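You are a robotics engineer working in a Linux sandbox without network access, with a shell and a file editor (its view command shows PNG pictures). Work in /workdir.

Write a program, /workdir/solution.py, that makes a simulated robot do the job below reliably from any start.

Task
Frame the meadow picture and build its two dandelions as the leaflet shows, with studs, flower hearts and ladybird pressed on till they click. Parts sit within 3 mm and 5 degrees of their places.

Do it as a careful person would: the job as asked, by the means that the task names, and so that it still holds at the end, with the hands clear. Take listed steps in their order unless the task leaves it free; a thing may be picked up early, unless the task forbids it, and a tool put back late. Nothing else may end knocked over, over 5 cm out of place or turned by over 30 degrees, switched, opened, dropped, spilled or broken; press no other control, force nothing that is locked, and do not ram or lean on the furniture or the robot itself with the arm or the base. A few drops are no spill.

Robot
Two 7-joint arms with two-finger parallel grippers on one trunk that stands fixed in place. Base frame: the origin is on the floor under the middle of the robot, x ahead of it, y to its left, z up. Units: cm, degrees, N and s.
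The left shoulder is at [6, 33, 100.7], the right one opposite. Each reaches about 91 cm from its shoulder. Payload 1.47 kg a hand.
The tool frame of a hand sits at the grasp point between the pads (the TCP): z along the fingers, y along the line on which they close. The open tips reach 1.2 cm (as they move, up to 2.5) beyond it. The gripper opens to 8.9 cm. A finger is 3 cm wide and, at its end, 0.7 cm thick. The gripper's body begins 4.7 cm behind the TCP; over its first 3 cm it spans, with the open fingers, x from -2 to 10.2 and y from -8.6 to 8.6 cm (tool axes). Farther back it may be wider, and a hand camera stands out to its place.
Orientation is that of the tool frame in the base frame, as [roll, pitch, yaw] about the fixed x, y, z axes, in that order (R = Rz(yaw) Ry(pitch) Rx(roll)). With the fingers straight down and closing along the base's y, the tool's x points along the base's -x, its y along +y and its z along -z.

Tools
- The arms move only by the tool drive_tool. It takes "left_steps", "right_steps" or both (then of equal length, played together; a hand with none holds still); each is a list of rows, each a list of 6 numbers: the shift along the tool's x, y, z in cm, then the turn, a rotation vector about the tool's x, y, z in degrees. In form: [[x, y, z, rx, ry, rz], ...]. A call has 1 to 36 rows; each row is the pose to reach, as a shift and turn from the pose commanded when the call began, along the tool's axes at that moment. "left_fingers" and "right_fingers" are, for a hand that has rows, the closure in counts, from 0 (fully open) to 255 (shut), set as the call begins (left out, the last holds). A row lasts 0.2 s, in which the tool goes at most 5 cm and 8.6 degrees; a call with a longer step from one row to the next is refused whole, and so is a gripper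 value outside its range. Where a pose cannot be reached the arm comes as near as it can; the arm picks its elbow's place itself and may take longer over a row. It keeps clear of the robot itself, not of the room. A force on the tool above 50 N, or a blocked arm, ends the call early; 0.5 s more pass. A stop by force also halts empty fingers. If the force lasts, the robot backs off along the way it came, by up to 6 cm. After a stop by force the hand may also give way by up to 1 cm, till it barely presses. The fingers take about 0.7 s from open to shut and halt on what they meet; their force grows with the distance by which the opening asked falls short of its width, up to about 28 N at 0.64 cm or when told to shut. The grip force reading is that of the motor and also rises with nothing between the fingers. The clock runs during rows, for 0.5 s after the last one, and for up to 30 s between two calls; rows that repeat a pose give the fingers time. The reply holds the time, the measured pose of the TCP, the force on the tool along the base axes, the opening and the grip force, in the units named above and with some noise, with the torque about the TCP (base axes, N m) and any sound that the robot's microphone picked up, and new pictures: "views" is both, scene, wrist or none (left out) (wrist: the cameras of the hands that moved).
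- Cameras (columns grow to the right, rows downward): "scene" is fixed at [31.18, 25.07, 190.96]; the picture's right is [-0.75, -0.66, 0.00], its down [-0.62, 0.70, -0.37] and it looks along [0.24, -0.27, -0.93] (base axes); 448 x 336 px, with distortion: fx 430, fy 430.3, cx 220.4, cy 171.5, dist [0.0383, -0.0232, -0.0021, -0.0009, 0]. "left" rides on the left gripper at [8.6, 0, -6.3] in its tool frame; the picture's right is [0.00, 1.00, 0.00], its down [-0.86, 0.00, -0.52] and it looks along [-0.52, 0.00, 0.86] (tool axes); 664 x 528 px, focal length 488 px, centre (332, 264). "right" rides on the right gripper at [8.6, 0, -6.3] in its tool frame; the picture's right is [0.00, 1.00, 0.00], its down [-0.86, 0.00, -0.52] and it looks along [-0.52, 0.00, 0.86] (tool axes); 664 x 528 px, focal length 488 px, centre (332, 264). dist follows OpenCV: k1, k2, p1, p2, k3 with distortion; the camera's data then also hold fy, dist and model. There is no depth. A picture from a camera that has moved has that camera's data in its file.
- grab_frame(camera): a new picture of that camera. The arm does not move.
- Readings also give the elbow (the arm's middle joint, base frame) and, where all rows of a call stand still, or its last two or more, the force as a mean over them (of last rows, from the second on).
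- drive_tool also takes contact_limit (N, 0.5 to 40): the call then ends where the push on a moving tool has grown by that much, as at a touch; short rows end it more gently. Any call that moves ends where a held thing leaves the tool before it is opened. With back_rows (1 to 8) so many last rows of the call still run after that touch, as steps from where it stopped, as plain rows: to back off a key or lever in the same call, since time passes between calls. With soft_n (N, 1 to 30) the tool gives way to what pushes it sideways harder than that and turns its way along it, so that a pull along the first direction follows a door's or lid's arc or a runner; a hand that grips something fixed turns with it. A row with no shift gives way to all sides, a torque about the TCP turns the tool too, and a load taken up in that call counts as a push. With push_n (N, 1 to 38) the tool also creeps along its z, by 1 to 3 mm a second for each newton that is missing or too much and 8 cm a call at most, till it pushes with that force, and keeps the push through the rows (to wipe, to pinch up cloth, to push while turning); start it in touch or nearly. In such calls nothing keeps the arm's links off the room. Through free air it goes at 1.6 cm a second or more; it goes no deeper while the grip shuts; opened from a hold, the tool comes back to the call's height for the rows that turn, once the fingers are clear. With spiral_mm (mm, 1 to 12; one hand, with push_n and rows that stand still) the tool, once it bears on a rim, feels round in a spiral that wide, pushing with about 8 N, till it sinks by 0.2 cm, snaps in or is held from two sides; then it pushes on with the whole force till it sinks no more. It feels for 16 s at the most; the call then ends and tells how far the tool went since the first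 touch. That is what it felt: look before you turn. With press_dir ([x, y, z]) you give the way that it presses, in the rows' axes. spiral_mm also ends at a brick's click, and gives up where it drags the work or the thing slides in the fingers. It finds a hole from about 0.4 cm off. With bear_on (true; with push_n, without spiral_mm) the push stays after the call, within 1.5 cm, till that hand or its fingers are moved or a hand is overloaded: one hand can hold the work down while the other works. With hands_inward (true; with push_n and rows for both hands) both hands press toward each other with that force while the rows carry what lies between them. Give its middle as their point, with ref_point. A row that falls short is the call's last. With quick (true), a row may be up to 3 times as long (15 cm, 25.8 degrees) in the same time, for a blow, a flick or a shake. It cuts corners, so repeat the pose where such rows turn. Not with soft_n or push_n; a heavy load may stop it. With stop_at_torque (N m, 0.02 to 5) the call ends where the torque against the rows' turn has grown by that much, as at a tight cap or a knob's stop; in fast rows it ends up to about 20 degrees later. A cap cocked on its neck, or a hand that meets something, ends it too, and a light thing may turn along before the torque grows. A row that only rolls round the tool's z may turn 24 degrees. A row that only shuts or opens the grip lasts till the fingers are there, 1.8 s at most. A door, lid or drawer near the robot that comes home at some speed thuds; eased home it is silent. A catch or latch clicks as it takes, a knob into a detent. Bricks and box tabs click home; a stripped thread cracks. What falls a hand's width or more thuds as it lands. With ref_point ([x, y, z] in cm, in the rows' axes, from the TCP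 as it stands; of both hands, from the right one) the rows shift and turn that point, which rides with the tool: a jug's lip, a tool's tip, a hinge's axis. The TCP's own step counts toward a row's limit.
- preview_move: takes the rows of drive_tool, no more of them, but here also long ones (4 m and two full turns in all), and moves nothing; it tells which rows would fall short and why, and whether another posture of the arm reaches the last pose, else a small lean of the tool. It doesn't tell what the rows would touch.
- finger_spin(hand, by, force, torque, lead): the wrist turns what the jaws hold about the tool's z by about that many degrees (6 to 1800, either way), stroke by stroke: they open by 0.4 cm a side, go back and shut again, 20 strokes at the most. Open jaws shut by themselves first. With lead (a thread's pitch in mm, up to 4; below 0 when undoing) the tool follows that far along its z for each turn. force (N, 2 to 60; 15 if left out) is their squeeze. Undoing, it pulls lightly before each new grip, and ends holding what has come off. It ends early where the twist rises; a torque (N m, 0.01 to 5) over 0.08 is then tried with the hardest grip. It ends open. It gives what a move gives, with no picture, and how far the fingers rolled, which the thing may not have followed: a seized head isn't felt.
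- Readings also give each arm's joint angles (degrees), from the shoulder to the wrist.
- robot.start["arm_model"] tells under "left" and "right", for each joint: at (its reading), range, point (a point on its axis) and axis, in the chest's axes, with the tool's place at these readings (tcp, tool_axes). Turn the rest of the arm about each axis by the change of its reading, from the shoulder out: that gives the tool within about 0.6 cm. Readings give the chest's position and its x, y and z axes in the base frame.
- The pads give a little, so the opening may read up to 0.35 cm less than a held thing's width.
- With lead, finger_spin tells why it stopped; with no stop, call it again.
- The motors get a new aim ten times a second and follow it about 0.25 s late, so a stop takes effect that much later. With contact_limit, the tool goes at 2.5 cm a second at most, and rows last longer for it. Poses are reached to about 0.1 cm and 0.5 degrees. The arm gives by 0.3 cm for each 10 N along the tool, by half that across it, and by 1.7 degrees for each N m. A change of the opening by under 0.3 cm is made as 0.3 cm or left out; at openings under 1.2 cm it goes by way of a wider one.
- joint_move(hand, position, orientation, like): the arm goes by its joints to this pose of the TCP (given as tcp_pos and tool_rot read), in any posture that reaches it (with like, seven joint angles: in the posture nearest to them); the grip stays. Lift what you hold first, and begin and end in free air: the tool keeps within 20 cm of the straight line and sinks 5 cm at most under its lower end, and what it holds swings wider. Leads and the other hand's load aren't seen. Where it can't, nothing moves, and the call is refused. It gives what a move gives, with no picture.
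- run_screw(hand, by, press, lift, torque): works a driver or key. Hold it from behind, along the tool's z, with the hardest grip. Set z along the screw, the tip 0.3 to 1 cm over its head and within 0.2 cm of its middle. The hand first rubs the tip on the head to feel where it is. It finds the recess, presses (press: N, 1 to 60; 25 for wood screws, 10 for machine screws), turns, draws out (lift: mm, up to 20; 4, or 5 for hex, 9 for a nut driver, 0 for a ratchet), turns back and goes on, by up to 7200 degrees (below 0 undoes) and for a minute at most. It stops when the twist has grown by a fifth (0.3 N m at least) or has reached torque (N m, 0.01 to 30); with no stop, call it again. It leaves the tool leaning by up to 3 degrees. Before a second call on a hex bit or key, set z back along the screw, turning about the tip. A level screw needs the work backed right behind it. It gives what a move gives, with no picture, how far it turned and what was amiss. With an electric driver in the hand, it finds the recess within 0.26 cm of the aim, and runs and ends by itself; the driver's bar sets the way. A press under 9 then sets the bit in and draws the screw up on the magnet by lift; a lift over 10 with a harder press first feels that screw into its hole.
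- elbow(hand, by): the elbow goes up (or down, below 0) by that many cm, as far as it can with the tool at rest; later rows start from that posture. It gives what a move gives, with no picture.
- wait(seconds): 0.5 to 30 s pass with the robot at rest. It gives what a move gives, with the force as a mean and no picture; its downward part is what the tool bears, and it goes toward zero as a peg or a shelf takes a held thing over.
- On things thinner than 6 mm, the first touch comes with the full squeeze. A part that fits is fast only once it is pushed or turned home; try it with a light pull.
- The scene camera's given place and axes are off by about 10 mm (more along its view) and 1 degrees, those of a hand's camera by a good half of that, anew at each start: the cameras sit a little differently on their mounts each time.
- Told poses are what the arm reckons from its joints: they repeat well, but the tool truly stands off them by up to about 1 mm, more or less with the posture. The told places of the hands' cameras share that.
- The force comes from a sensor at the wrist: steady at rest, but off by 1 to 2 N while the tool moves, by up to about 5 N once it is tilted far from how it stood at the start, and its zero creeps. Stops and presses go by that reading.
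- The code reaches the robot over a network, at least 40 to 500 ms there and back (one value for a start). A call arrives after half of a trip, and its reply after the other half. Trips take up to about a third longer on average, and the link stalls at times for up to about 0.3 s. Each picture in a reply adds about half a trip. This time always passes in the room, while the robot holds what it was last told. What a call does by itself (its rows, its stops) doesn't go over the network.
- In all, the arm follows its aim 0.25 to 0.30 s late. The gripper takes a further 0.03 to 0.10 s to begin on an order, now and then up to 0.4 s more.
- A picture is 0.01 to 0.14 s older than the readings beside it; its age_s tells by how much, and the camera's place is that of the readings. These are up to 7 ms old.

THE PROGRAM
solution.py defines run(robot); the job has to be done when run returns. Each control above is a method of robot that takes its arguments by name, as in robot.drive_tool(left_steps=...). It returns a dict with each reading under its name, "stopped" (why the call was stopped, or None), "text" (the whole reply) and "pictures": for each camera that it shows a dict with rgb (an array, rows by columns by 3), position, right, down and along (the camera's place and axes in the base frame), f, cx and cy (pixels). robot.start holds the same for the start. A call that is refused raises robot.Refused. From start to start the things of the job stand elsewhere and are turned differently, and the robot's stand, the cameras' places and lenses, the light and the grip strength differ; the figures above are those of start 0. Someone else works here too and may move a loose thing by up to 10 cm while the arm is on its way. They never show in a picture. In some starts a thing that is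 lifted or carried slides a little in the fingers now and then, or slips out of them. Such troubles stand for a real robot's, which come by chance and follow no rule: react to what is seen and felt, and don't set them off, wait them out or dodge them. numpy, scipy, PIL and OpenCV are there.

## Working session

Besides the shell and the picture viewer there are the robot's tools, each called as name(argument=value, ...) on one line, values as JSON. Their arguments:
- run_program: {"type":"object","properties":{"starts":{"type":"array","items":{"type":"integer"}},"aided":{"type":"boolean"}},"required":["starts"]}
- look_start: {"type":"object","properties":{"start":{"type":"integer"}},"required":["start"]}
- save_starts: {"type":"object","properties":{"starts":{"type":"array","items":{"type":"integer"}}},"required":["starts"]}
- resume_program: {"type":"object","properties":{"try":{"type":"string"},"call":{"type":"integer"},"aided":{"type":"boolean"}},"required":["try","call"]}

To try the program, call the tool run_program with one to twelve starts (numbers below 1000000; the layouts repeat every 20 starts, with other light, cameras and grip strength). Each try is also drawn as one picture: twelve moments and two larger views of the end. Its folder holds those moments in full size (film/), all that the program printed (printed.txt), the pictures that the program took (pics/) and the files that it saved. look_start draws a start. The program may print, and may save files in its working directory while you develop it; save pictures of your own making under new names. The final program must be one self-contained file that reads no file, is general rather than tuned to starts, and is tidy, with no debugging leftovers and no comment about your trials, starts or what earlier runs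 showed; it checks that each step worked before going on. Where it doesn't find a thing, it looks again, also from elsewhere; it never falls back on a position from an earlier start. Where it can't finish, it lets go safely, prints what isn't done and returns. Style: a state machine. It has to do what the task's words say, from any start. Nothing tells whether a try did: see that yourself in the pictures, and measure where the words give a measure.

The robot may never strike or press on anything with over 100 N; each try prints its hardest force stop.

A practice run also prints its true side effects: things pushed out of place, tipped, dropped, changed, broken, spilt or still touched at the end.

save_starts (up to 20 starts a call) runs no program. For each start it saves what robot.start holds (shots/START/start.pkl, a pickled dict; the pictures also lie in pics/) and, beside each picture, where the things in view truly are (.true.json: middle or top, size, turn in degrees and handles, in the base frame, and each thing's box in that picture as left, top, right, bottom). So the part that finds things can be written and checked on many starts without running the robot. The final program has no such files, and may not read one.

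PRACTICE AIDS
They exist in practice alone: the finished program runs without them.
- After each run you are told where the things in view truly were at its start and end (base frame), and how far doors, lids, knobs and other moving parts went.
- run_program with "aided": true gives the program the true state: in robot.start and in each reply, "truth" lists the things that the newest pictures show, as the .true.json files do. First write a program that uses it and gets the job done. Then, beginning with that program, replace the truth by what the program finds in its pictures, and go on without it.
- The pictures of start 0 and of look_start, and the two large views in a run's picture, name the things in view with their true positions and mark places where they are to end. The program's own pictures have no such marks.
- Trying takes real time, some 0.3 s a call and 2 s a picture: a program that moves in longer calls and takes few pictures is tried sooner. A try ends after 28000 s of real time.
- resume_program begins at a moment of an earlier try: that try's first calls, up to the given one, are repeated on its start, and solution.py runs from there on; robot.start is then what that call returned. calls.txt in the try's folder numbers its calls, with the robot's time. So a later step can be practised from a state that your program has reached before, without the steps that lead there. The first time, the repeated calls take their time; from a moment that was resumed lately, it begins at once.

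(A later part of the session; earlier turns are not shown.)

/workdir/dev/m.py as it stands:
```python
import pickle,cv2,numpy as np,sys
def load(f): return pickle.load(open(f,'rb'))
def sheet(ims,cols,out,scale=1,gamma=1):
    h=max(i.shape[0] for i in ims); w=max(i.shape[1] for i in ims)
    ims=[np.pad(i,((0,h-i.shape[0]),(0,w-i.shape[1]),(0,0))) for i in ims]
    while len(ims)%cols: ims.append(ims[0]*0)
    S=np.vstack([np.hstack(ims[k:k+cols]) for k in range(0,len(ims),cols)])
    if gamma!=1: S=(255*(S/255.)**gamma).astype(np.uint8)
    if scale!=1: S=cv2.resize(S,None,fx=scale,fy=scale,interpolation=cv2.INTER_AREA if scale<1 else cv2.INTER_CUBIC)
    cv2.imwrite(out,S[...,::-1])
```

```bash
cd /workdir && cat src/d_hand.py src/e_scene.py
```

```text
# ---------------------------------------------------------------- hands

FULL_OPENING, HAND_LENGTH, WRIST_OFFSET = 8.9, 24.65, 7.6
UPPER_ARM, FOREARM, ARM_LENGTH = 29.8, 35.1, 63.6
ELBOW_HOUSING = lattice([(-4, 4), (-13.5, 13.5), (0, 0)], 30)


class Trouble(Exception):
    """A step did not go as it should."""


class Stopped(Trouble):
    """The robot ended a move early."""


def tip_reach(width):
    """How far the fingertips stand beyond the TCP at this opening."""
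    return np.sqrt(5.5 ** 2 - (width / 2 - 0.893) ** 2) - 3.004


def finger_boxes(width):
    """Pad, bracket and knuckle of both fingers as ranges along the tool's x, y and z."""
    tip = tip_reach(width)
    sizes = ((1.5, 0, 0.72, 0, 4.0), (0.95, 0.72, 1.45, 0.65, 4.0), (1.6, 0, 4.2, 3.8, 8.0))
    return [((-x, x), (side * (width / 2 + y0), side * (width / 2 + y1)), (tip - z1, tip - z0))
            for x, y0, y1, z0, z1 in sizes for side in (1, -1)]


@cache
def finger_shape(width):
    return Shape([box(*ranges) for ranges in finger_boxes(width)])


@cache
def hand_points(width):
    """Points all over the fingers, the gripper's body, the wrist and the camera."""
    fingers = [lattice(ranges, step) for ranges, step
               in zip(finger_boxes(width), (0.55, 0.55, 0.8, 0.8, 1.5, 1.5))]
    bulk = [lattice(ranges, 2.5) for ranges in (((-2, 2), (-6.5, 6.5), (-8, -5.5)),
                                                ((-3.8, 3.8), (-6.5, 6.5), (-17, -8)),
                                                ((-5, 5), (-5, 5), (-30, -17)),
                                                ((7, 11.3), (-1.5, 1.5), (-9.5, -5.3)))]
    return np.vstack(fingers + bulk)


class Hand:
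    """One arm with its gripper and camera."""

    def __init__(self, robot, name):
        self.robot, self.name = robot, name
        self.side = 1 if name == "left" else -1
        self.model = robot.start["arm_model"][name]
        self.chest = np.array(robot.start["chest position"])
        self.shoulder = self.chest + self.model["point"][0]
        self.read(robot.start)
        self.aim = self.pose
        self.mount = inv(self.pose) @ camera_pose(robot.start["pictures"][name])
        self.camera_error, self.table_colour = np.eye(4), None
        self.doubt, self.table, self.clicked = 0.5, None, False

    def read(self, reply):
        turn = Rotation.from_euler("xyz", reply[self.name + "_tool_rot"], degrees=True)
        self.pose = frame(reply[self.name + "_tcp_pos"], turn.as_rotvec(degrees=True))
        self.width = reply[self.name + "_width"]
        self.force = np.array(reply[self.name + "_ft_force"])
        self.joints = np.array(reply[self.name + "_joint angles"])

    def outward(self, place):
        return bearing(np.asarray(place)[:2] - self.shoulder[:2])

    def wind(self, pose):
        """The hand's yaw from the outward direction; the last joint can't pass 0 or 360."""
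        return (yaw_of(pose @ FINGERS_DOWN) - self.outward(at(pose))) % 360

    def wrist(self, pose):
        """The line from the shoulder to the wrist."""
        arm = at(pose) - HAND_LENGTH * pose[:3, 2] - self.shoulder
        across = arm - (arm @ pose[:3, 2]) * pose[:3, 2]
        return arm - WRIST_OFFSET * across / norm(across)

    def spare(self, pose):
        """By how many cm the pose is within reach; negative if it is not."""
        if not 16 <= self.wind(pose) <= 344:
            return -100.0
        stretch = norm(self.wrist(pose))
        return min(ARM_LENGTH - stretch, stretch - 20, self.side * at(pose)[1] + 22)

    def body(self, pose, width):
        """Points all over the hand at this pose, and round the elbow's housing."""
        wrist = self.wrist(pose)
        span = norm(wrist)
        bend = (UPPER_ARM ** 2 + span ** 2 - FOREARM ** 2) / (2 * UPPER_ARM * span)
        rise = np.arcsin(wrist[2] / span) + np.arccos(np.clip(bend, -1, 1))
        elbow = UPPER_ARM * np.array([np.cos(rise), 0, np.sin(rise)])
        housing = apply(flat(self.shoulder, bearing(wrist)), elbow + ELBOW_HOUSING)
        return np.vstack([apply(pose, hand_points(round(width, 1))), housing])

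    def upright(self, place, wind=180):
        return tool_pose(place, self.outward(place) + wind)

    def kinematics(self, joints):
        """The tool's pose at these joint angles, and its rates of change with them."""
        model, pose, screws = self.model, frame(self.chest), []
        for point, axis, angle in zip(model["point"], model["axis"], joints - model["at"]):
            screws.append((apply(pose, point), pose[:3, :3] @ axis))
            pose = pose @ frame(point, np.multiply(axis, angle)) @ frame(np.negative(point))
        axes = Rotation.from_matrix(np.transpose(model["tool_axes"]))
        pose = pose @ frame(model["tcp"], axes.as_rotvec(degrees=True))
        return pose, np.array([np.r_[np.radians(np.cross(axis, at(pose) - point)), axis]
                               for point, axis in screws]).T

    def posture(self, pose):
        """Joint angles for the pose with the elbow up, neither swung in nor out."""
        joints = np.array([-self.side * self.outward(at(pose)), 15, 0, 95, 0, 60,
                           self.side * (self.wind(pose) - 180)])
        for _ in range(8):
            reached, rates = self.kinematics(joints)
            rates[:, 2] = 0
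            miss = np.r_[at(pose) - at(reached), turn_of(pose @ inv(reached))]
            step = np.linalg.solve(rates.T @ rates + 1e-3 * np.eye(7), rates.T @ miss)
            joints += step / max(1, np.abs(step).max() / 25)
        return joints

    def between(self, start, goal, step, turn_step):
        """Poses on the straight way to the goal, turning the way that the last joint can."""
        ends = np.array([np.r_[at(p), self.wind(p) + self.outward(at(p)), lean_of(p @ FINGERS_DOWN)]
                         for p in (start, goal)])
        change = ends[1] - ends[0]
        turn = abs(change[3]) + norm(change[4:])
        count = int(np.ceil(max(norm(change[:3]) / step, turn / turn_step, 1e-3)))
        states = ends[0] + np.outer(np.arange(1, count + 1) / count, change)
        return [tool_pose(state[:3], state[3], state[4:]) for state in states]

    def swing(self, goal, stride=25):
        """Goes through free air by the joints, so that the elbow stays up."""
        for pose in self.between(self.aim, goal, stride, 400):
            angles = Rotation.from_matrix(pose[:3, :3]).as_euler("xyz", degrees=True)
            reply = self.robot.joint_move(hand=self.name, position=at(pose).tolist(),
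                                          orientation=angles.tolist(),
                                          like=self.posture(pose).tolist())
            self.read(reply)
            self.aim = self.pose if reply["stopped"] else pose
            if reply["stopped"]:
                raise Stopped(reply["stopped"])

    def drive(self, poses, opening=None, **options):
        """One call of drive_tool through these poses; gives its reply."""
        steps = [inv(self.aim) @ pose for pose in poses]
        options[self.name + "_steps"] = [np.r_[at(s), turn_of(s)].round(4).tolist() for s in steps]
        if opening is not None:
            counts = np.clip(round(255 * (1 - opening / FULL_OPENING)), 0, 255)
            options[self.name + "_fingers"] = int(counts)
        reply = self.robot.drive_tool(**options)
        self.read(reply)
        self.clicked |= any(sound in str(reply.get("heard")) for sound in ("snap", "click"))
        stopped = reply["stopped"] or ""
        if "as much as was asked" in stopped:
            way = at(poses[-1]) - at(self.aim)
            self.aim = shifted(self.aim, way * (way @ (at(self.pose) - at(self.aim))) / (way @ way))
        elif stopped or norm(at(self.pose) - at(poses[-1])) > 1.5:
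            self.aim = self.pose
            if "spiral_mm" not in options:
                raise Stopped(stopped or "the arm fell short")
        else:
            self.aim = poses[-1]
        return reply

    def move(self, *goals, opening=None):
        """Goes straight from one goal nearby to the next."""
        poses = [self.aim]
        for goal in goals:
            poses += self.between(poses[-1], goal, 2, 6)
        self.drive(poses[1:], opening)

    def feel(self, goal, limit, step=0.4):
        """Goes straight toward the goal; tells whether it met something on the way."""
        step = max(step, norm(at(goal) - at(self.aim)) / 34)
        reply = self.drive(self.between(self.aim, goal, step, 4), contact_limit=limit)
        return bool(reply["stopped"])

    def spiral(self):
        """Feels round for the peg on whose tip the held part bears."""
        self.drive([self.aim] * 2, push_n=5, spiral_mm=4, press_dir=(-self.aim[2, :3]).tolist())
        self.aim = self.pose

    def grip(self, opening):
        self.drive([self.aim] * 3, opening)

    def look(self):
        reply = self.drive([self.aim], views="wrist")
        return View(self, reply["pictures"][self.name])

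    def viewpoint(self, target, distance, wind):
        """A reachable pose from which the camera looks at the target, or None."""
        outward = self.outward(target)
        axis = flat((0, 0, 0), outward)[:3, 1]
        for lean in range(0, 50, 5):
            pose = tool_pose((0, 0, 0), outward + wind, -lean * axis)
            sight = apply(pose @ self.mount, np.array([0, -0.06, 1]) * distance)
            pose = shifted(pose, target - sight)
            if self.spare(pose) > 0.5:
                return pose
        return None


# ---------------------------------------------------------------- the scene

@dataclass(eq=False)
class Part:
    kind: Kind
    pose: np.ndarray
    view: View = None    # the picture in which it was last measured
    votes: Counter = field(default_factory=Counter)    # how well each kind has fitted it so far

    def cover(self, grow=0.03):
        return self.kind.shape.cover(self.pose, grow)

    def footprint(self, margin=0.0):
        return FINE.stamp(apply(self.pose, self.kind.shape.points), margin)

    def distance(self, place):
        """How far a place lies outside the part, seen from above."""
        x, y, _ = apply(inv(self.pose), np.r_[place[:2], at(self.pose)[2]])
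        straight = (self.kind.length - self.kind.width) / 2
        return np.hypot(max(abs(x) - straight, 0), y) - self.kind.width / 2

    def overlaps(self, other):
        return min(self.distance(at(other.pose)) - other.kind.width / 2,
                   other.distance(at(self.pose)) - self.kind.width / 2) < -0.6

    def coloured(self, view, points, cover):
        """How much these points of the part's frame have its colour in the picture."""
        return view.share(self.kind.likeness, apply(self.pose, points), cover)

    def sized(self, view, cover):
        """How well the part's outline parts the bare table from the rest."""
        kind, half = self.kind, self.kind.length / 2
        if kind.is_rail:
            beyond = [lattice([(x, x), (-0.8, 0.8), (0, 0)], 0.4) for x in (half + 0.5, -half - 0.5)]
            return float(not any(self.coloured(view, end, cover + self.cover()) > 0.3 for end in beyond))
        around = view.share(is_bare, apply(self.pose, circle(half + 0.3, 0)), cover + self.cover(0.2))
        return around - view.share(is_bare, apply(self.pose, circle(half - 0.35, 0.5)), cover)

    def measure(self, view, cover):
        """The part as it is fitted to the picture, or None if edges, size or colour don't agree."""
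        kind = self.kind
        free = freedoms([X / 2, Y / 2], [2 * Z]) if kind.is_rail else freedoms([X / 4, Y / 4])
        pose, support = fit(view, kind.shape, self.pose, free, cover)
        part = Part(kind, ladybird_facing(view, pose) if kind is LADYBIRD else pose, view)
        size, colour = part.sized(view, cover), part.coloured(view, kind.skin, cover)
        part.votes[kind] = support * size * (2 if kind.is_rail else colour)
        part.support = (support, size, colour)
        return part if support * size > (0.72 if kind.is_rail else 0.55) and colour > 0.15 else None


def spot_round_parts(view, z, cover):
    """Patches of each round kind's colour and size."""
    pixels, seen = FINE.from_above(view, z + 0.75, cover)
    tints = sample(view.tints, pixels)
    for kind in (k for k in KINDS if not k.is_rail):
        like, radius = kind.likeness(tints), kind.width / 2
        around = FINE.disc(radius + 1.1) & ~FINE.disc(radius + 0.45, radius + 1.1)
        score = np.nan_to_num(mean_under(like, seen, FINE.disc(0.85 * radius), 0.95)
                              - mean_under(like, seen, around, 0.75))
        peaks = (score > 0.25) & (score == FINE.morph(score, cv2.MORPH_DILATE, 1.2))
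        for cell in np.argwhere(peaks):
            yield Part(kind, flat(np.r_[FINE.place(cell), z]))


def spot_rails(view, z, cover):
    """Strips of the rails' colour that end where a rail would."""
    pixels, seen = COARSE.from_above(view, z + 1.6, cover)
    like = np.where(seen, LONG_RAIL.likeness(sample(view.tints, pixels)) > 0.2, np.nan)
    middles = COARSE.xy[COARSE.morph(like == 1, cv2.MORPH_OPEN, 0.5)]
    middles = middles[::len(middles) // 2500 + 1]
    turns = [flat((0, 0, 0), yaw) for yaw in range(0, 180, 3)]

    def mean_at(x, y):
        probes = np.array([apply(turn, lattice([x, y, (0, 0)], 2))[:, :2] for turn in turns])
        return COARSE.read(like, middles[:, None, None] + probes).mean(2)

    for kind in (LONG_RAIL, SHORT_RAIL):
        half = kind.length / 2
        ends = [mean_at((x, x), (-0.5, 0.5)) for x in (half + 1.6, -half - 1.6)]
        sides = [mean_at((-5, 5), (y, y)) for y in (2.6, -2.6)]
        tips = [mean_at((x, 0.8 * x), (-0.7, 0.7)) for x in (half - 1, 1 - half)]
        body = mean_at((3 - half, half - 3), (-0.7, 0.7))
        score = np.nan_to_num((body + np.minimum(*tips)) / 2 - np.maximum(*ends)
                              - np.nan_to_num(np.fmin(*sides)))
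        while score.size and score.max() > 0.7:
            best = np.argwhere(score >= score.max() - 0.02)
            near = best[norm(middles[best[:, 0]] - middles[best[0, 0]], axis=1) < 3]
            middle = middles[near[:, 0]].mean(0)
            yield Part(kind, shifted(turns[near[len(near) // 2, 1]], np.r_[middle, z]))
            score[norm(middles - middle, axis=1) < 2.5] = 0


class Scene:
    """What is known of the table: the board, the parts and the room around them."""

    def __init__(self, board):
        self.board = self.home = board
        self.loose, self.mounted = [], []
        self.ground = np.zeros(FINE.shape, bool)

    @property
    def table(self):
        return at(self.board)[2]

    @property
    def assembly(self):
        return sum((step.shape for step in self.mounted), BOARD)

    def footprint(self, margin=0.0, slide=(0, 0, 0)):
        """The cells under the board, and those that it passes over in a slide."""
        points = apply(self.board, BOARD.points)
        return FINE.stamp(np.vstack([points, points + slide]), margin)

    def cover(self, grow=0.1):
        return self.assembly.cover(self.board, grow)

    def table_colour(self, view):
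        pixels, seen = FINE.from_above(view, self.table, self.cover())
        return np.median(sample(view.smooth, pixels)[seen & self.footprint(3)], axis=0)

    def bare_table(self, view):
        """The cells that the view shows bare and that hang together with the known table."""
        pixels, seen = FINE.from_above(view, self.table, self.cover())
        near = norm(FINE.xy - at(view.pose)[:2], axis=2) < 1.5 * (at(view.pose)[2] - self.table)
        cells = FINE.morph(seen & near & is_bare(sample(view.tints, pixels)), cv2.MORPH_OPEN, 0.5)
        labels = cv2.connectedComponents(cells.astype(np.uint8))[1]
        return cells & np.isin(labels, labels[cells & (self.ground | self.footprint(1.5))])

    def observe(self, view):
        """Brings the map of the table and of the loose parts up to date with a picture."""
        cells, cover = self.bare_table(view), self.cover()
        self.ground |= cells | self.footprint(1)
        known = [part for part in self.loose if cells[part.footprint()].mean() < 0.4]
        guesses = [p for p in self.loose if p.kind.is_rail
                   and view.shows(apply(p.pose, p.kind.skin), cover).sum() > 6]
        guesses += [p for spot in (spot_rails, spot_round_parts) for p in spot(view, self.table, cover)
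                    if cells[p.footprint(1.9) & ~p.footprint(0.4)].mean() > 0.5]
        found = [part for part in (guess.measure(view, cover) for guess in guesses) if part]
        rivals = [[other.votes for other in found + known if other.overlaps(part)] for part in found]
        for part, votes in zip(found, [sum(votes, Counter()) for votes in rivals]):
            part.votes = votes
        self.loose = []
        for part in sorted(found + known, key=lambda p: -p.votes[p.kind]):
            if not any(part.overlaps(other) for other in self.loose):
                self.loose.append(part)

    def locate_board(self, view, cover=()):
        """Fits the board to a picture, in the end by its pegs."""
        free = freedoms([X * 0.3, Y * 0.3, Z * 0.06], [Z])
        board, support = fit(view, self.assembly, self.board, free, list(cover))
        if support < 0.4:
            raise Trouble("the board is not where it was")
        rest = sum((step.shape for step in self.mounted), Shape(BOARD.solids[:2])).cover(board, 0.02)
        fine, peg_support = refine(view, PEGS, board, freedoms([X * 0.05, Y * 0.05]), [*cover, *rest], (3, 2, 2))
        log("board", support, at(board) - at(self.board), yaw_of(board) - yaw_of(self.board), "pegs", peg_support, at(fine) - at(board))
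        self.board = placed(fine, np.r_[at(fine)[:2], self.table])
        return fine

    def missing(self):
        """The kinds of which fewer parts are known than are still needed."""
        needed = [step.kind for step in LEAFLET if step not in self.mounted]
        return [k for k in KINDS if needed.count(k) > sum(p.kind is k for p in self.loose)]

    def level_ground(self):
        """The cells of the table with nothing on them but the board and the parts."""
        return (FINE.morph(self.ground, cv2.MORPH_CLOSE, 0.4)
                | np.any([part.footprint(1.2) for part in self.loose], axis=0))

    def terrain(self):
        """How high the rest may be: low clutter, and the leaning leaflet and the walls."""
        ground = self.level_ground()
        table = FINE.morph(ground, cv2.MORPH_CLOSE, 4)
        x, y = FINE.xy[table].T
        front = np.where(table.any(0), table.argmax(0), table.any(1).argmax())
        reached = np.arange(FINE.shape[0])[:, None] >= front
        behind = np.maximum.accumulate(reached & ~table, axis=0)
        leaning = np.minimum(np.cumsum(behind, axis=0) / FINE.per_cm * np.tan(np.radians(62)), 26)
        walls = ((FINE.xy[..., 0] > x.max()) | (FINE.xy[..., 1] > max(y.max(), 50))
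                 | (FINE.xy[..., 1] < min(y.min(), -50)))
        return self.table + 2.0 * (reached & ~ground), self.table + np.where(walls, 200, leaning)


class Relief:
    """The heights of all things over the table's plane, widened by three margins."""

    def __init__(self, scene, without=None):
        heights, tall = scene.terrain()
        things = scene.cover() + [c for p in scene.loose if p is not without for c in p.cover()]
        for solid, pose, _ in things:
            points = apply(pose, solid.points)
            heights = np.maximum(heights, FINE.stamp(points) * points[:, 2].max())
        self.levels = np.dstack([np.maximum(FINE.morph(heights, cv2.MORPH_DILATE, near),
                                            FINE.morph(tall, cv2.MORPH_DILATE, far))
                                 for near, far in ((0.25, 0.5), (0.6, 1.5), (1.2, 3))])

    def room(self, points):
        """By how many of the margins the points stay clear of everything."""
        return int((points[:, 2:] > FINE.read(self.levels, points)).all(0).sum())
```

```bash
cd /workdir && cat src/f_plan.py src/h_dev.py
```

```text
# ---------------------------------------------------------------- planning

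CARRY_LEVEL, STAND_OFF, SLACK, RELEASE = 6.8, 6.5, 1.6, 0.8
PITCHES = (0, -7, 7, -14, 14, -22, -30, -38, -45)
STEEPEST_MOUNT = 14


@dataclass
class Plan:
    """How a hand takes a part, and the spot to put it on; None if it goes to its seat."""
    hand: Hand
    part: Part
    pick: np.ndarray     # the tool's pose
    grip: np.ndarray     # the part's pose in the tool's frame
    cost: float
    spot: np.ndarray = None


@cache
def grip_of(kind, pitch, along):
    """The pose in the tool's frame of a level part that the pitched fingers hold low down."""
    side = 1 if pitch >= 0 else -1
    inset = min(1.5, 0.35 / np.tan(np.radians(2 * abs(pitch) + 0.1)))
    tool = tool_pose((0, 0, 0), 0, -pitch * Y)
    low_corner = apply(tool, (1.5 * side, 0, tip_reach(kind.width)))
    return inv(shifted(tool, (along - side * inset, 0, 0.75 if kind.is_rail else 0.17) - low_corner))


def grasps(part, to_mount):
    """Tool pose, grip and cost of each way to take a part; a rail's hole must stay in sight."""
    kind, alongs, rolls = part.kind, [0], [0]
    if kind.is_rail:
        hole = kind.length / 2 - 1.3
        alongs = [6.5 - hole, 5 - hole, 3.5 - hole] + ([] if to_mount else [0, 3, 6])
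        rolls = [0, -6, 6, -13, 13, -20, 20]
    pitches = [p for p in PITCHES if abs(p) <= STEEPEST_MOUNT or not to_mount]
    for turn, pitch, along, roll in product(range(0, 360, 180 if kind.is_rail else 15),
                                            pitches, alongs, rolls):
        grip, spin = grip_of(kind, pitch, along), flat((0, 0, 0), turn)
        rolled = frame(Z * (0.9 + 0.02 * abs(roll)), X * roll) @ frame(-0.9 * Z)
        cost = 0.07 * abs(pitch) + 0.14 * abs(roll) + 0.1 * abs(along)
        if kind is LADYBIRD:
            yield (part.pose @ spin @ inv(grip), grip @ inv(spin),
                   cost + 2 * np.sin(np.radians(turn)) ** 2)
        else:
            yield part.pose @ spin @ rolled @ inv(grip), grip, cost


def stand_off(kind, pick):
    """The pose from which the camera sees the part before the fingers go round it."""
    return pick @ frame((3 if kind.is_rail else 0, 0, -STAND_OFF))


class Planner:
    """Finds ways to take, carry and set down parts in the scene as it is now."""

    def __init__(self, scene, hands, working):
        self.scene, self.hands, self.working = scene, hands, working
        self.relief = cache(lambda without=None: Relief(scene, without))

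    def raised(self, pose, points):
        """The pose, lifted until all the points are above the board's pegs."""
        low = apply(pose, points)[:, 2].min()
        return shifted(pose, Z * max(0, self.scene.table + CARRY_LEVEL - low))

    def hover(self, hand, kind, put, grip):
        """The pose above and beside a seat from which both the held part and the peg are seen."""
        aside = (put @ grip)[:3, 1] if kind.is_rail else -put[:3, 0] * (1, 1, 0)
        if kind.is_rail:
            aside = aside * np.sign(aside @ (hand.shoulder - at(put)))
        pose = shifted(put, aside * (2.8 if kind.is_rail else kind.width / 2))
        return self.raised(pose, at(grip)[None])

    def picks(self, part, to_mount):
        """The ways in which a hand can take the part, cheapest first."""
        plans, relief = [], self.relief(part)
        opening = part.kind.width + SLACK
        for hand, (tool, grip, cost) in product(self.hands, grasps(part, to_mount)):
            outward = flat((0, 0, 0), hand.outward(at(tool)))[:3, 0]
            if tool[2, 2] > -0.95 and tool[:3, 2] @ outward < 0.6 * norm(tool[:2, 2]):
                continue
            back = stand_off(part.kind, tool)
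            if all(hand.spare(pose) > 0 for pose in (tool, back, self.raised(tool, hand_points(opening)))):
                room = min(relief.room(hand.body(pose, opening))
                           for pose in (tool, back, tool @ frame(-2 * Z)))
                cost += (3 - room) ** 2 * 0.3 + 0.2 * (hand is not self.working)
                cost += 0.001 * abs(hand.wind(tool) - 180)
                plans += [Plan(hand, part, tool, grip, cost)] if room else []
        return sorted(plans, key=lambda plan: plan.cost)

    def put(self, plan, target):
        """The cost and the tool pose of the best way to set the part down there, or None."""
        hand, kind, ways = plan.hand, plan.part.kind, []
        for pose in kind.alike(target):
            tool = pose @ inv(plan.grip)
            poses = (tool, self.hover(hand, kind, tool, plan.grip))
            spare = min(hand.spare(pose) for pose in poses)
            outward = flat((0, 0, 0), hand.outward(at(tool)))[:3, 0]
            if spare > 0 and (tool[2, 2] < -0.95 or tool[:3, 2] @ outward > 0):
                room = min(self.relief(plan.part).room(hand.body(pose, kind.width + RELEASE))
                           for pose in poses)
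                cost = (3 - room) ** 2 * 0.3 + 0.001 * abs(hand.wind(tool) - hand.wind(plan.pick))
                ways += [(cost + 0.1 * max(0, 2 - spare), tool)] if room else []
        return min(ways, key=lambda way: way[0], default=None)

    def direct(self, parts, seat):
        """The best plan that takes one of the parts straight to the seat, or None."""
        best, puts = None, {}
        for part in parts:
            for plan in self.picks(part, True):
                plan.cost += 0.12 * norm(at(part.pose) - at(seat))
                if best and plan.cost >= best.cost:
                    break
                key = (plan.hand, plan.grip.round(3).tobytes())
                if key not in puts:
                    puts[key] = self.put(plan, seat)
                if puts[key]:
                    plan.cost += puts[key][0]
                    best = plan if not best or plan.cost < best.cost else best
        return best

    def spots(self, part, reserved):
        """Poses of the part on free table, nearest first."""
        scene, kind = self.scene, part.kind
        taken = ~scene.level_ground() | scene.footprint(1) | reserved
        taken |= np.any([p.footprint() for p in scene.loose if p is not part], axis=0)
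        found = []
        for yaw in range(0, 180, 30) if kind.is_rail else [yaw_of(part.pose)]:
            half = (kind.length / 2 + 1.8, kind.width / 2 + 2.2)
            kernel = FINE.oblong(half, yaw, 16) if kind.is_rail else FINE.disc(half[1])
            free = cv2.filter2D(taken.astype(np.float32), -1, kernel.astype(np.float32)) < 0.5
            places = FINE.xy[::8, ::8][free[::8, ::8]]
            found += [flat(np.r_[xy, scene.table], yaw) for xy in places]
        return sorted(found, key=lambda pose: norm(at(pose) - at(part.pose)))

    def relay(self, parts, seat=None, reserved=False):
        """A plan that moves one of the parts to a spot from which it gets to the seat, or None."""
        plans = sorted((plan for part in parts for plan in self.picks(part, False)),
                       key=lambda plan: plan.cost)
        for plan in {(p.hand, p.part): p for p in reversed(plans)}.values().__reversed__():
            kind = plan.part.kind
            for margin in (1.5, -3):
                takers = [h for h in self.hands if seat is None or reach(h, kind, seat) > margin]
                spots = (spot for spot in self.spots(plan.part, reserved)
                         if any(reach(h, kind, spot) > margin for h in takers)
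                         and self.put(plan, spot))
                for plan.spot in islice(spots, 0, 24, 3):
                    if seat is None or self.direct([Part(kind, plan.spot)], seat):
                        return plan
        return None

    def slide(self, steps):
        """The shift of the board that best brings the seats in reach, and the parts in its way."""
        scene, level, options = self.scene, self.scene.level_ground(), []
        prints = [(p, p.footprint(2.4 if p.kind is LONG_RAIL else 0.6)) for p in scene.loose]
        here = scene.footprint(0.4)
        takers = {}
        for step in steps:
            near = {h: max((reach(h, p.kind, p.pose) for p in scene.loose if p.kind is step.kind),
                           default=0) for h in self.hands}
            takers[step] = [h for h in self.hands if near[h] >= min(-5, max(near.values()))]
        for shift in product(np.arange(0, -22, -1.5), (0, -3, 3, -6, 6), [0]):
            swept = scene.footprint(0.4, shift) & ~here
            if not level[swept].all():
                continue
            blockers = [part for part, cells in prints if cells[swept].any()]
            cost = 2.5 * len(blockers) + 0.8 * any(shift) + 0.02 * norm(shift)
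            for step in steps:
                seat = shifted(scene.board, shift) @ step.seat
                spare = {hand: reach(hand, step.kind, seat) for hand in self.hands}
                cost += np.interp(max(spare[h] for h in takers[step]), (-5, -3, 0, 1.5), (1, 0.4, 0.3, 0))
                if step is steps[0]:
                    cost += 10 * max(0, 1.5 - max(spare.values()))
            options.append((cost, np.array(shift), blockers))
        return min(options, key=lambda option: option[0])[1:]

    def route(self, hand, goal, load=np.zeros((0, 3))):
        """Poses that lead the hand clear of everything to the goal, and how far it may swing at once."""
        points = np.vstack([hand_points(round(hand.width, 1)), load])
        start, end = self.raised(hand.aim, points), self.raised(goal, points)

        def like(pose, place):
            return tool_pose(place, hand.outward(place) + hand.wind(pose), lean_of(pose @ FINGERS_DOWN))

        routes = [[], [like(end, at(start))], [like(start, at(end))]]
        for z in (max(at(start)[2], at(end)[2]), self.scene.table + 30):
            hub = np.r_[at(self.scene.home)[:2] + (-18, 15 * hand.side), z]
            routes.append([like(start, hub), like(end, hub)])
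        best = (0, None)
        for vias in routes:
            stops = [start, *vias, end]
            poses = [p for a, b in zip(stops, stops[1:]) for p in hand.between(a, b, 1.5, 8)]
            rooms = [self.relief().room(np.vstack([hand.body(p, hand.width), apply(p, load)]))
                     * (hand.spare(p) > -0.6) for p in poses]
            room = min(rooms[:-1], default=3) - 0.01 * sum(r < 2 for r in rooms)
            best = max(best, (room, stops), key=lambda way: way[0])
            if room >= 2:
                break
        if best[1] is None:
            raise Trouble("no clear way for the hand")
        return best[1], 4 * best[0] + 4


def reach(hand, kind, pose):
    """By how many cm the upright hand can reach a part's grip."""
    along = kind.length / 2 - 7.8 if kind.is_rail else 0
    return max(hand.spare(hand.upright(apply(pose, (x, 0, 2.5)))) for x in {along, -along})


def log(*a): pass
def debug(*a): pass
```

```bash
cd /workdir && cat src/g_job.py
```

```text
# ---------------------------------------------------------------- the job

class State(Enum):
    FIND_BOARD = auto()
    CALIBRATE = auto()
    SEARCH = auto()
    CHOOSE = auto()
    SLIDE = auto()
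    PICK = auto()
    RELAY = auto()
    MOUNT = auto()
    PRESS = auto()
    CHECK = auto()
    RECOVER = auto()
    RESTORE = auto()
    GIVE_UP = auto()
    DONE = auto()


SEARCHES = ((48, 330), (32, 250), (44, 150), (26, 90), (36, 30))   # distance and right-hand wind


class Job:
    """The state machine. Each state is a method that returns the next state."""

    def __init__(self, robot):
        self.robot = robot
        self.hands = [Hand(robot, "right"), Hand(robot, "left")]
        self.hand = self.hands[0]
        self.scene = self.plan = self.destination = self.seated = None
        self.holding = False
        self.troubles = self.searches = 0

    def run(self):
        state = State.FIND_BOARD
        while state is not State.DONE:
            try:
                state = getattr(self, state.name.lower())()
            except (Trouble, self.robot.Refused) as trouble:
                print(f"{state.name}: {trouble}")
                self.troubles += 1
                state = State.RECOVER if self.troubles < 8 else State.GIVE_UP

    @property
    def steps(self):
        return [step for step in LEAFLET if step not in self.scene.mounted]

    def planner(self):
        return Planner(self.scene, self.hands, self.hand)

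    # ---- moving about

    def parking(self, hand):
        return hand.upright((44, 32 * hand.side, 120), 180 + 90 * hand.side)

    def use(self, hand):
        """Makes this the working hand; the other one goes out of its way."""
        if hand is not self.hand:
            self.travel(self.parking(self.hand))
            self.hand = hand
        if hand.table:
            self.scene.board = shifted(self.scene.board, Z * (hand.table - self.scene.table))

    def travel(self, goal):
        hand, load = self.hand, np.zeros((0, 3))
        if self.holding:
            load = apply(self.plan.grip, self.plan.part.kind.shape.points)
        (start, *stops), stride = self.planner().route(hand, goal, load)
        if norm(at(start) - at(hand.aim)) > 0.5:
            hand.move(start)
        for stop in stops:
            hand.swing(stop, stride)
        if norm(at(goal) - at(stops[-1])) > 0.1:
            hand.move(goal)

    def look_at(self, target, distance, wind):
        """A picture of the target from a safe pose, or None if there is none."""
        hand, relief = self.hand, Relief(self.scene)
        for other in sorted(range(30, 331, 30), key=lambda w: abs(w - wind)):
            pose = hand.viewpoint(target, distance, other)
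            if pose is not None and relief.room(hand.body(pose, hand.width)) == 3:
                self.travel(pose)
                return hand.look()
        return None

    def explore(self, distance, wind, around, enough=lambda: False):
        """Looks over the working hand's half of the table, outward from a place."""
        scene, hand = self.scene, self.hand
        offset = FINE.xy - at(scene.home)[:2]
        todo = (hand.side * offset[..., 1] > -2) & (np.abs(offset) < (30, 52)).all(-1)
        wind = wind if hand.side < 0 else 360 - wind
        hand.grip(FULL_OPENING)
        while not enough():
            places = FINE.xy[FINE.morph(todo & FINE.morph(scene.level_ground(), cv2.MORPH_DILATE, 1.5),
                                        cv2.MORPH_OPEN, 1.5)]
            if not len(places):
                return
            nearest = places[norm(places - around[:2], axis=1).argmin()]
            target = places[norm(places - nearest, axis=1) < 0.45 * distance].mean(0)
            todo &= np.minimum(norm(FINE.xy - target, axis=2), norm(FINE.xy - nearest, axis=2)) > 5
            view = self.look_at(np.r_[target, scene.table], distance, wind)
            if view:
                scene.observe(view)
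                seen = FINE.morph(FINE.from_above(view, scene.table)[1], cv2.MORPH_ERODE, 3)
                todo &= ~seen | (norm(FINE.xy - at(view.pose)[:2], axis=2) > 0.95 * distance)

    # ---- getting to know the place

    def find_board(self):
        self.hands[1].swing(self.parking(self.hands[1]), 25)
        for x, y, wind in ((62, -5, 330), (62, 15, 300), (72, -15, 300), (52, 0, 240)):
            self.hand.swing(self.hand.viewpoint(np.array([x, y, 76]), 50, wind), 25)
            board = find_board(self.hand.look(), np.arange(64, 85, 2.5))
            if board is not None:
                self.scene = Scene(board)
                return State.CALIBRATE
        print("The picture board was not found.")
        return State.GIVE_UP

    def calibrate(self):
        """Each hand finds how its camera sits, feels the table's level and maps its side."""
        scene = self.scene
        for hand in (h for h in self.hands if h.table_colour is None):
            self.use(hand)
            views = []
            for wind, x, y, distance in ((330, 0, 0, 40), (255, -7, 0, 36), (180, -3, -7, 42),
                                         (90, 0, 7, 34)):
                hand.swing(hand.viewpoint(at(scene.board) + (x, y * hand.side, 0), distance,
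                                          wind if hand.side < 0 else 360 - wind), 25)
                views.append(hand.look())
            board = calibrate(hand, views, scene.board, False)
            touch = tool_pose(apply(board, (-8.7, 7 * hand.side, SLAB_TOP + tip_reach(0))),
                              yaw_of(board) - 90 * hand.side)
            hand.swing(shifted(touch, (3, 0, 14)) if hand.spare(shifted(touch, (3, 0, 14))) > 0
                       else shifted(touch, Z * 14))
            views.append(hand.look())
            hand.move(shifted(touch, Z * 2.2), opening=0)
            if not hand.feel(shifted(touch, Z * -2.2), 2, 0.15):
                raise Trouble("the fingers did not meet the board")
            rise = Z * (at(hand.pose)[2] - at(touch)[2])
            hand.move(shifted(touch, Z * 12))
            hand.grip(FULL_OPENING)
            hand.swing(tool_pose(apply(board, (-6, 4 * hand.side, 16)), yaw_of(board) + 90 * hand.side)
                       if hand.spare(hand.upright(apply(board, (-6, 4 * hand.side, 16)))) > 0 else
                       tool_pose(at(hand.pose), yaw_of(board) + 90 * hand.side))
            views.append(hand.look())
            hand.camera_error = inv(views[0].told) @ shifted(views[0].pose, rise)
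            scene.board = scene.home = calibrate(hand, views, shifted(board, rise), True)
            hand.doubt, hand.table, hand.table_colour = 0, scene.table, scene.table_colour(views[0])
            for view in views[:4]:
                scene.observe(view)
            self.explore(*SEARCHES[0], at(scene.board))
        return State.SEARCH if scene.missing() else State.CHOOSE

    def search(self):
        """Looks again for missing parts, each time from elsewhere."""
        scene = self.scene
        self.searches += 1
        around = at(self.hand.pose)
        for hand in sorted(self.hands, key=lambda h: h is not self.hand):
            if scene.missing():
                self.use(hand)
                self.explore(*SEARCHES[self.searches % len(SEARCHES)], around,
                             lambda: not scene.missing())
        return State.SEARCH if scene.missing() and self.searches < len(SEARCHES) else State.CHOOSE

    # ---- one part

    def choose(self):
        """Decides what comes next: a search, a slide of the board, a relay or a mounting."""
        scene, planner, steps = self.scene, self.planner(), self.steps
        if not steps:
            return State.RESTORE
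        if steps[0].kind in scene.missing() and self.searches < len(SEARCHES):
            return State.SEARCH
        parts = [part for part in scene.loose if part.kind is steps[0].kind]
        seat, plan = scene.board @ steps[0].seat, None
        if scene.mounted:
            shift, blockers = planner.slide(steps)
            if blockers:
                plan = planner.relay(blockers, reserved=scene.footprint(2, shift))
            elif shift.any():
                self.destination = shifted(scene.board, shift)
                return State.SLIDE
        self.plan = plan or planner.direct(parts, seat) or planner.relay(parts, seat)
        if self.plan is None:
            raise Trouble(f"no way to bring a {steps[0].kind.name} to its seat")
        return State.PICK

    def take(self, kind, pick):
        """Goes round a part from the stand-off and shuts the fingers on it."""
        hand = self.hand
        hand.move(pick @ frame(-2.6 * Z))
        if hand.feel(pick, 3, 0.3) and norm(at(hand.pose) - at(pick)) > 0.3:
            raise Trouble(f"the fingers met something at the {kind.name}")
        hand.grip(0)
        log("width", hand.width)
        if not -0.35 < hand.width - kind.width < 0.25:
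            raise Trouble(f"the fingers hold {hand.width:.2f} cm, not a {kind.name}")

    def let_go(self):
        hand = self.hand
        hand.grip(hand.width + RELEASE)
        self.holding = False
        hand.move(self.planner().raised(hand.aim, hand_points(0)))

    def pick(self):
        scene, plan, kind = self.scene, self.plan, self.plan.part.kind
        self.use(plan.hand)
        self.hand.grip(kind.width + SLACK)
        self.travel(stand_off(kind, plan.pick))
        view = self.hand.look()
        scene.observe(view)
        old, seen = plan.part, [p for p in scene.loose if p.view is view and p.kind is kind]
        part = min(seen, key=lambda p: norm(at(p.pose) - at(old.pose)), default=None)
        if part is None or not part.overlaps(old):
            scene.loose = [p for p in scene.loose if p is not old]
            raise Trouble(f"the {kind.name} is not where it was")
        turn = wrap(yaw_of(part.pose) - yaw_of(old.pose), kind.period) if kind.period else 0
        shift = at(part.pose) - at(old.pose)
        pick = twisted(plan.pick, np.r_[shift, Z * turn], at(old.pose))
        if (abs(turn) > 20 or norm(shift) > 1.5 or self.hand.spare(pick) < -0.5
                or not Relief(scene, part).room(self.hand.body(pick, kind.width + SLACK))):
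            return State.CHOOSE
        self.take(kind, pick)
        self.holding, plan.part, plan.pick = True, part, pick
        scene.ground |= part.footprint(1.2)
        scene.loose.remove(part)
        return State.MOUNT if plan.spot is None else State.RELAY

    def relay(self):
        """Sets the held part down on the table."""
        plan, hand, planner = self.plan, self.hand, self.planner()
        way = planner.put(plan, plan.spot)
        self.travel(shifted(way[1], Z * 1.2))
        if not hand.feel(shifted(way[1], Z * -0.8), 2.5, 0.15):
            raise Trouble("the part did not meet the table")
        pose = hand.pose @ plan.grip
        plan.part.pose = flat(np.r_[at(pose)[:2], self.scene.table], yaw_of(pose))
        self.scene.loose.append(plan.part)
        self.let_go()
        return State.CHOOSE

    def measure_grip(self, view):
        """Fits the held part to the picture, since it may have shifted in the fingers."""
        plan, kind = self.plan, self.plan.part.kind
        side = view.tool[:3, 1]
        ahead = np.cross(side, Z)
        free = freedoms([ahead * 0.3, side * 0.15, Z * 0.08],
                        [side * 2] + ([Z * 0.4, ahead * 0.5] if kind.is_rail else []))
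        pose, support = fit(view, kind.shape, view.tool @ plan.grip, free, [])
        log("grip", support, at(inv(view.tool) @ pose) - at(plan.grip), turn_of(inv(view.tool @ plan.grip) @ pose))
        if support < 0.6:
            raise Trouble(f"the {kind.name} does not sit in the fingers as it should")
        plan.grip = inv(view.tool) @ (ladybird_facing(view, pose) if kind is LADYBIRD else pose)

    def mount(self):
        scene, plan, hand, step = self.scene, self.plan, self.hand, self.steps[0]
        kind, planner = step.kind, self.planner()
        way = planner.put(plan, scene.board @ step.seat)
        if way is None:
            raise Trouble(f"the {kind.name} can't be seated as it is held")
        self.travel(planner.hover(hand, kind, way[1], plan.grip))
        view = hand.look()
        self.measure_grip(view)
        held = view.tool @ plan.grip
        seat = scene.locate_board(view, kind.shape.cover(held, 0.1)) @ step.seat
        debug(view, [(kind.shape, held), (scene.assembly, seat @ inv(step.seat))], kind.shape.cover(held, -0.01))
        turn = wrap(yaw_of(seat) - yaw_of(held), kind.period) if kind.period else 0
        if abs(turn) > 20:
            return State.MOUNT
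        self.seated = flat(at(seat), yaw_of(held) + turn) @ inv(plan.grip)
        above = shifted(self.seated, Z * (step.depth + 0.6))
        hand.move(placed(above, np.r_[at(above)[:2], at(hand.aim)[2]]), above)
        hand.clicked = False
        hand.feel(shifted(self.seated, Z * -0.3), 5, 0.15)
        log("insert", self.gap(), step.depth, at(hand.pose)[:2] - at(above)[:2], turn_of(hand.pose @ inv(above)))
        if self.gap() > step.depth - 0.35:
            hand.spiral()
            log("spiral", self.gap(), at(hand.pose)[:2] - at(above)[:2])
        if self.gap() > (0.5 if kind.clicks else 0.25):
            hand.move(shifted(hand.aim, Z * (step.depth + 1 - self.gap())))
            raise Trouble(f"the {kind.name} did not go onto its peg")
        self.let_go()
        return State.CHECK

    def gap(self):
        """How far the held part stands above its seat."""
        return at(self.hand.pose)[2] - at(self.seated)[2]

    def check(self):
        """Looks whether the part sits on its seat."""
        scene, step = self.scene, self.steps[0]
        view = self.hand.look()
        others = scene.assembly
        scene.mounted.append(step)
        board = scene.locate_board(view)
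        others = others.cover(board, 0.03)
        pose, support = fit(view, step.kind.shape, board @ step.seat,
                            freedoms([X * 0.1, Y * 0.1, Z * 0.1]), others)
        log("check", str(step), support, at(pose) - at(board @ step.seat), Part(step.kind, pose).coloured(view, step.kind.skin, others))
        if step.kind is LADYBIRD:
            log("heading", yaw_of(inv(board @ step.seat) @ ladybird_facing(view, pose)))
        debug(view, [(scene.assembly, board)])
        self.troubles = self.searches = 0
        return State.PRESS if step.kind.clicks and not self.hand.clicked else State.CHOOSE

    def press(self):
        """Presses the cap home with the tips of the shut fingers."""
        scene, hand, step = self.scene, self.hand, self.scene.mounted[-1]
        top = apply(scene.board @ step.seat, Z * step.kind.height)
        touch = placed(hand.aim, top - hand.aim[:3, 2] * tip_reach(0))
        hand.move(shifted(touch, Z * 1.2), opening=0)
        for force in (20, 28, 36):
            hand.feel(shifted(touch, Z * -3), force, 0.15)
            log("press", force, hand.clicked, at(hand.pose) - at(touch), hand.force)
            hand.move(shifted(touch, Z * 1.2))
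            if hand.clicked:
                return State.CHOOSE
        raise Trouble(f"the {step} did not click")

    # ---- the board

    def slide(self):
        """Draws the board over the table by its near rail, which the pegs hold."""
        scene, seat = self.scene, LEAFLET[0].seat
        handle = Part(LONG_RAIL, scene.board @ seat)
        planner = self.planner()
        for plan in planner.picks(handle, False):
            end = self.destination @ inv(scene.board) @ plan.pick
            if plan.hand.spare(end) > 0.5 and plan.pick[2, 2] < -0.999:
                break
        else:
            raise Trouble("no hand can slide the board")
        self.use(plan.hand)
        self.hand.grip(LONG_RAIL.width + SLACK)
        self.travel(stand_off(LONG_RAIL, plan.pick))
        grip = inv(plan.pick) @ scene.board
        scene.locate_board(self.hand.look())
        self.take(LONG_RAIL, scene.board @ inv(grip))
        self.hand.feel(self.destination @ inv(grip), 12, 0.5)
        scene.board = flat(np.r_[at(self.hand.pose @ grip)[:2], scene.table], yaw_of(self.hand.pose @ grip))
        self.let_go()
        scene.locate_board(self.hand.look())
        log("slid", at(scene.board) - at(self.destination), yaw_of(scene.board) - yaw_of(self.destination))
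        return State.CHOOSE

    def restore(self):
        """Puts the board back where it stood, and takes the hands away."""
        scene = self.scene
        if norm(at(scene.board) - at(scene.home)) > 0.3:
            self.destination = scene.home
            return State.SLIDE
        self.travel(self.parking(self.hand))
        print("The picture is finished.")
        return State.DONE

    # ---- when things go wrong

    def recover(self):
        hand = self.hand
        if self.holding and abs(hand.width - self.plan.part.kind.width) < 0.35:
            return State.MOUNT if self.plan.spot is None else State.RELAY
        if self.holding:
            log("LOST", at(hand.pose))
            self.let_go()
            self.look_at(np.r_[at(hand.pose)[:2], self.scene.table], 24, hand.wind(hand.pose))
            return State.GIVE_UP
        self.let_go()
        return State.CHOOSE

    def give_up(self):
        print("Not done:", ", ".join(map(str, self.steps)))
        return State.DONE
```

```bash
cd /workdir && cat dev/ld.py dev/res.sh; ls runs | tail -20; ls shots | head -30; cat dev/t17.py
```

```text
import sys; sys.path.insert(0,'/workdir/dev')
from lib import *; import pickle,time,glob,json
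from m import sheet,load
np.set_printoptions(suppress=True,linewidth=200)
class FH:
    def __init__(s,r): s.mount=r['mount']; s.camera_error=r['err'].copy(); s.doubt=0; s.width=8.9
def mkview(h,d):
    h.width=d['width']; T=d['told']; h.pose=T@inv(h.mount)
    return View(h,dict(rgb=d['rgb'],f=d['f'],cx=332,cy=264,position=at(T),right=T[:3,0],down=T[:3,1],along=T[:3,2]))
def loadrec(path):
    rec=load(path); out={}
    for n in ('right','left'):
        h=FH(rec[n]); h.name=n; out[n]=(h,[mkview(h,d) for d in rec[n]['views']],rec[n]['board'])
    return out
def draw(v,items,scale=1,gamma=0.8,cover=[]):
    im=(255*(v.rgb/255.)**gamma).astype(np.uint8)
    if scale!=1: im=cv2.resize(im,None,fx=scale,fy=scale,interpolation=cv2.INTER_CUBIC)
    for shape,pose in items:
        p,n=v.contour(shape,pose,cover,900)
        for u in (v.project(p)+.5)*scale-.5: cv2.circle(im,tuple(np.rint(u*16).astype(int)),8,(255,0,255),-1,cv2.LINE_AA,4)
    return im

def scatter(rows,out='v/s1.png'):
    im=np.full((900,1800,3),230,np.uint8)
    f=[lambda a,b,l:(int(100+(a+.2)*380),int(150-b*280)),lambda a,b,l:(int(1000+(a+.2)*380),int(350-l*330))]
    for k in (0,1):
        for a in np.arange(-.25,1.9,.25): p=f[k](a,0,0); cv2.line(im,(p[0],0),(p[0],900),(190,190,190)); cv2.putText(im,'%.2f'%a,(p[0],890),0,.4,(0,0,0))
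        for y in np.arange(-2.5,1.1,.25): p=f[k](-.4,y,y); cv2.line(im,(k*900,p[1]),(k*900+900,p[1]),(190,190,190)); cv2.putText(im,'%.2f'%y,(k*900,p[1]),0,.4,(0,0,0))
        for n,a,b,l,c in rows:
            p=f[k](a,b,l); cv2.circle(im,p,7,tuple(int(x) for x in c),-1); cv2.putText(im,n,(p[0]-4,p[1]+4),0,.4,(0,0,0) if sum(c)>250 else (255,255,255))
    cv2.imwrite(out,im[...,::-1])

K={k.name:k for k in KINDS}
def recs(run): return load(glob.glob(f'runs/{run}*/rec.pkl')[0])['views']
def setup(r):
    h=FH(r); h.table_colour=r['colour']; h.name=r['hand']; v=mkview(h,r)
    S=Scene(r['board']); S.mounted=LEAFLET[:r['mounted']]; S.loose=[Part(K[n],p) for n,p in r['loose']]
    return v,S
#!/bin/bash
# res.sh TRY CALL : solution.py that resumes from that checkpoint
cd /workdir; dev/mk.sh dev/run_dev.py
python3 - "$1" "$2" <<'P' >> solution.py
import sys,glob
t,c=sys.argv[1:]; st=t.split('_')[1]
print('RESUME=',(int(c),open(f'runs/{t}/ck_{c}.pkl','rb').read(),open(sorted(glob.glob(f'runs/*_{st}/start.pkl'))[0],'rb').read()))
P
011_start12
011_start2
012_start12
013_start12
014_start0
015_start0
016_start0
017_start0
018_start0
019_start0
020_start0
021_start0
021_start1
021_start3
022_start0
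022_start1
022_start2
022_start4
022_start5
022_start6
0
1
10
11
12
13
14
15
16
17
18
19
2
3
4
5
6
7
8
9
# single-view detection against the known parts
from ld import *
import os
from multiprocessing import Pool
def one(run):
    R=recs(run); G=load(f'runs/{run}/rec.pkl')['ground']; out=[]; n=0
    first=next((r for r in R if r['state']=='pick'),None)
    if first is None: return out,0
    col={r['hand']:r['colour'] for r in R if r['colour'] is not None}
    for k,r in enumerate(R):
        if r['colour'] is None or r['state'] not in('calibrate','search','pick'): continue
        v,S=setup(r); S.ground=G.copy()
        ref=[Part(K[n],p) for n,p in (first if not r['mounted'] else r)['loose']]; S.loose=[]
        S.observe(v)
        for p in S.loose:
            q=[q for q in ref if q.overlaps(p)]
            if not q or q[0].kind is not p.kind or norm(at(p.pose)[:2]-at(q[0].pose)[:2])>.6: out.append(f'{run} {k} FALSE {p.kind.name} {at(p.pose)[:2].round(1)} {np.round(p.support,2)} is {q and q[0].kind.name}')
            elif len(p.votes)>1 and p.votes.most_common(2)[1][1]>.7*p.votes[p.kind]: out.append(f'{run} {k} close {[(a.name,round(b,2)) for a,b in p.votes.most_common(2)]}')
        for q in ref:
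            pts=apply(q.pose,np.vstack([q.kind.shape.points*(1.15,1.5,1) if q.kind.is_rail else circle(q.kind.width/2+1,0)]))
            if v.shows(pts,S.cover()).all() and norm(at(v.pose)[:2]-at(q.pose)[:2])<1.3*(at(v.pose)[2]-74):
                n+=1
                if not any(p.overlaps(q) for p in S.loose):
                    pose,sup=fit(v,q.kind.shape,q.pose,freedoms([X/4,Y/4]),S.cover()); m=Part(q.kind,pose)
                    out.append(f'{run} {k} miss {q.kind.name} {at(q.pose)[:2].round(1)} d {norm(at(v.pose)-at(q.pose)):.0f} {sup:.2f} {m.sized(v,S.cover()):.2f} {m.coloured(v,q.kind.skin,S.cover()):.2f}')
    return out,n
if __name__=='__main__':
    runs=[os.path.basename(x) for a in sys.argv[1:] for x in sorted(glob.glob(f'runs/{a}*'))]
    for o,n in Pool(2).map(one,runs,1): print('\n'.join(o)); print('n',n)
```

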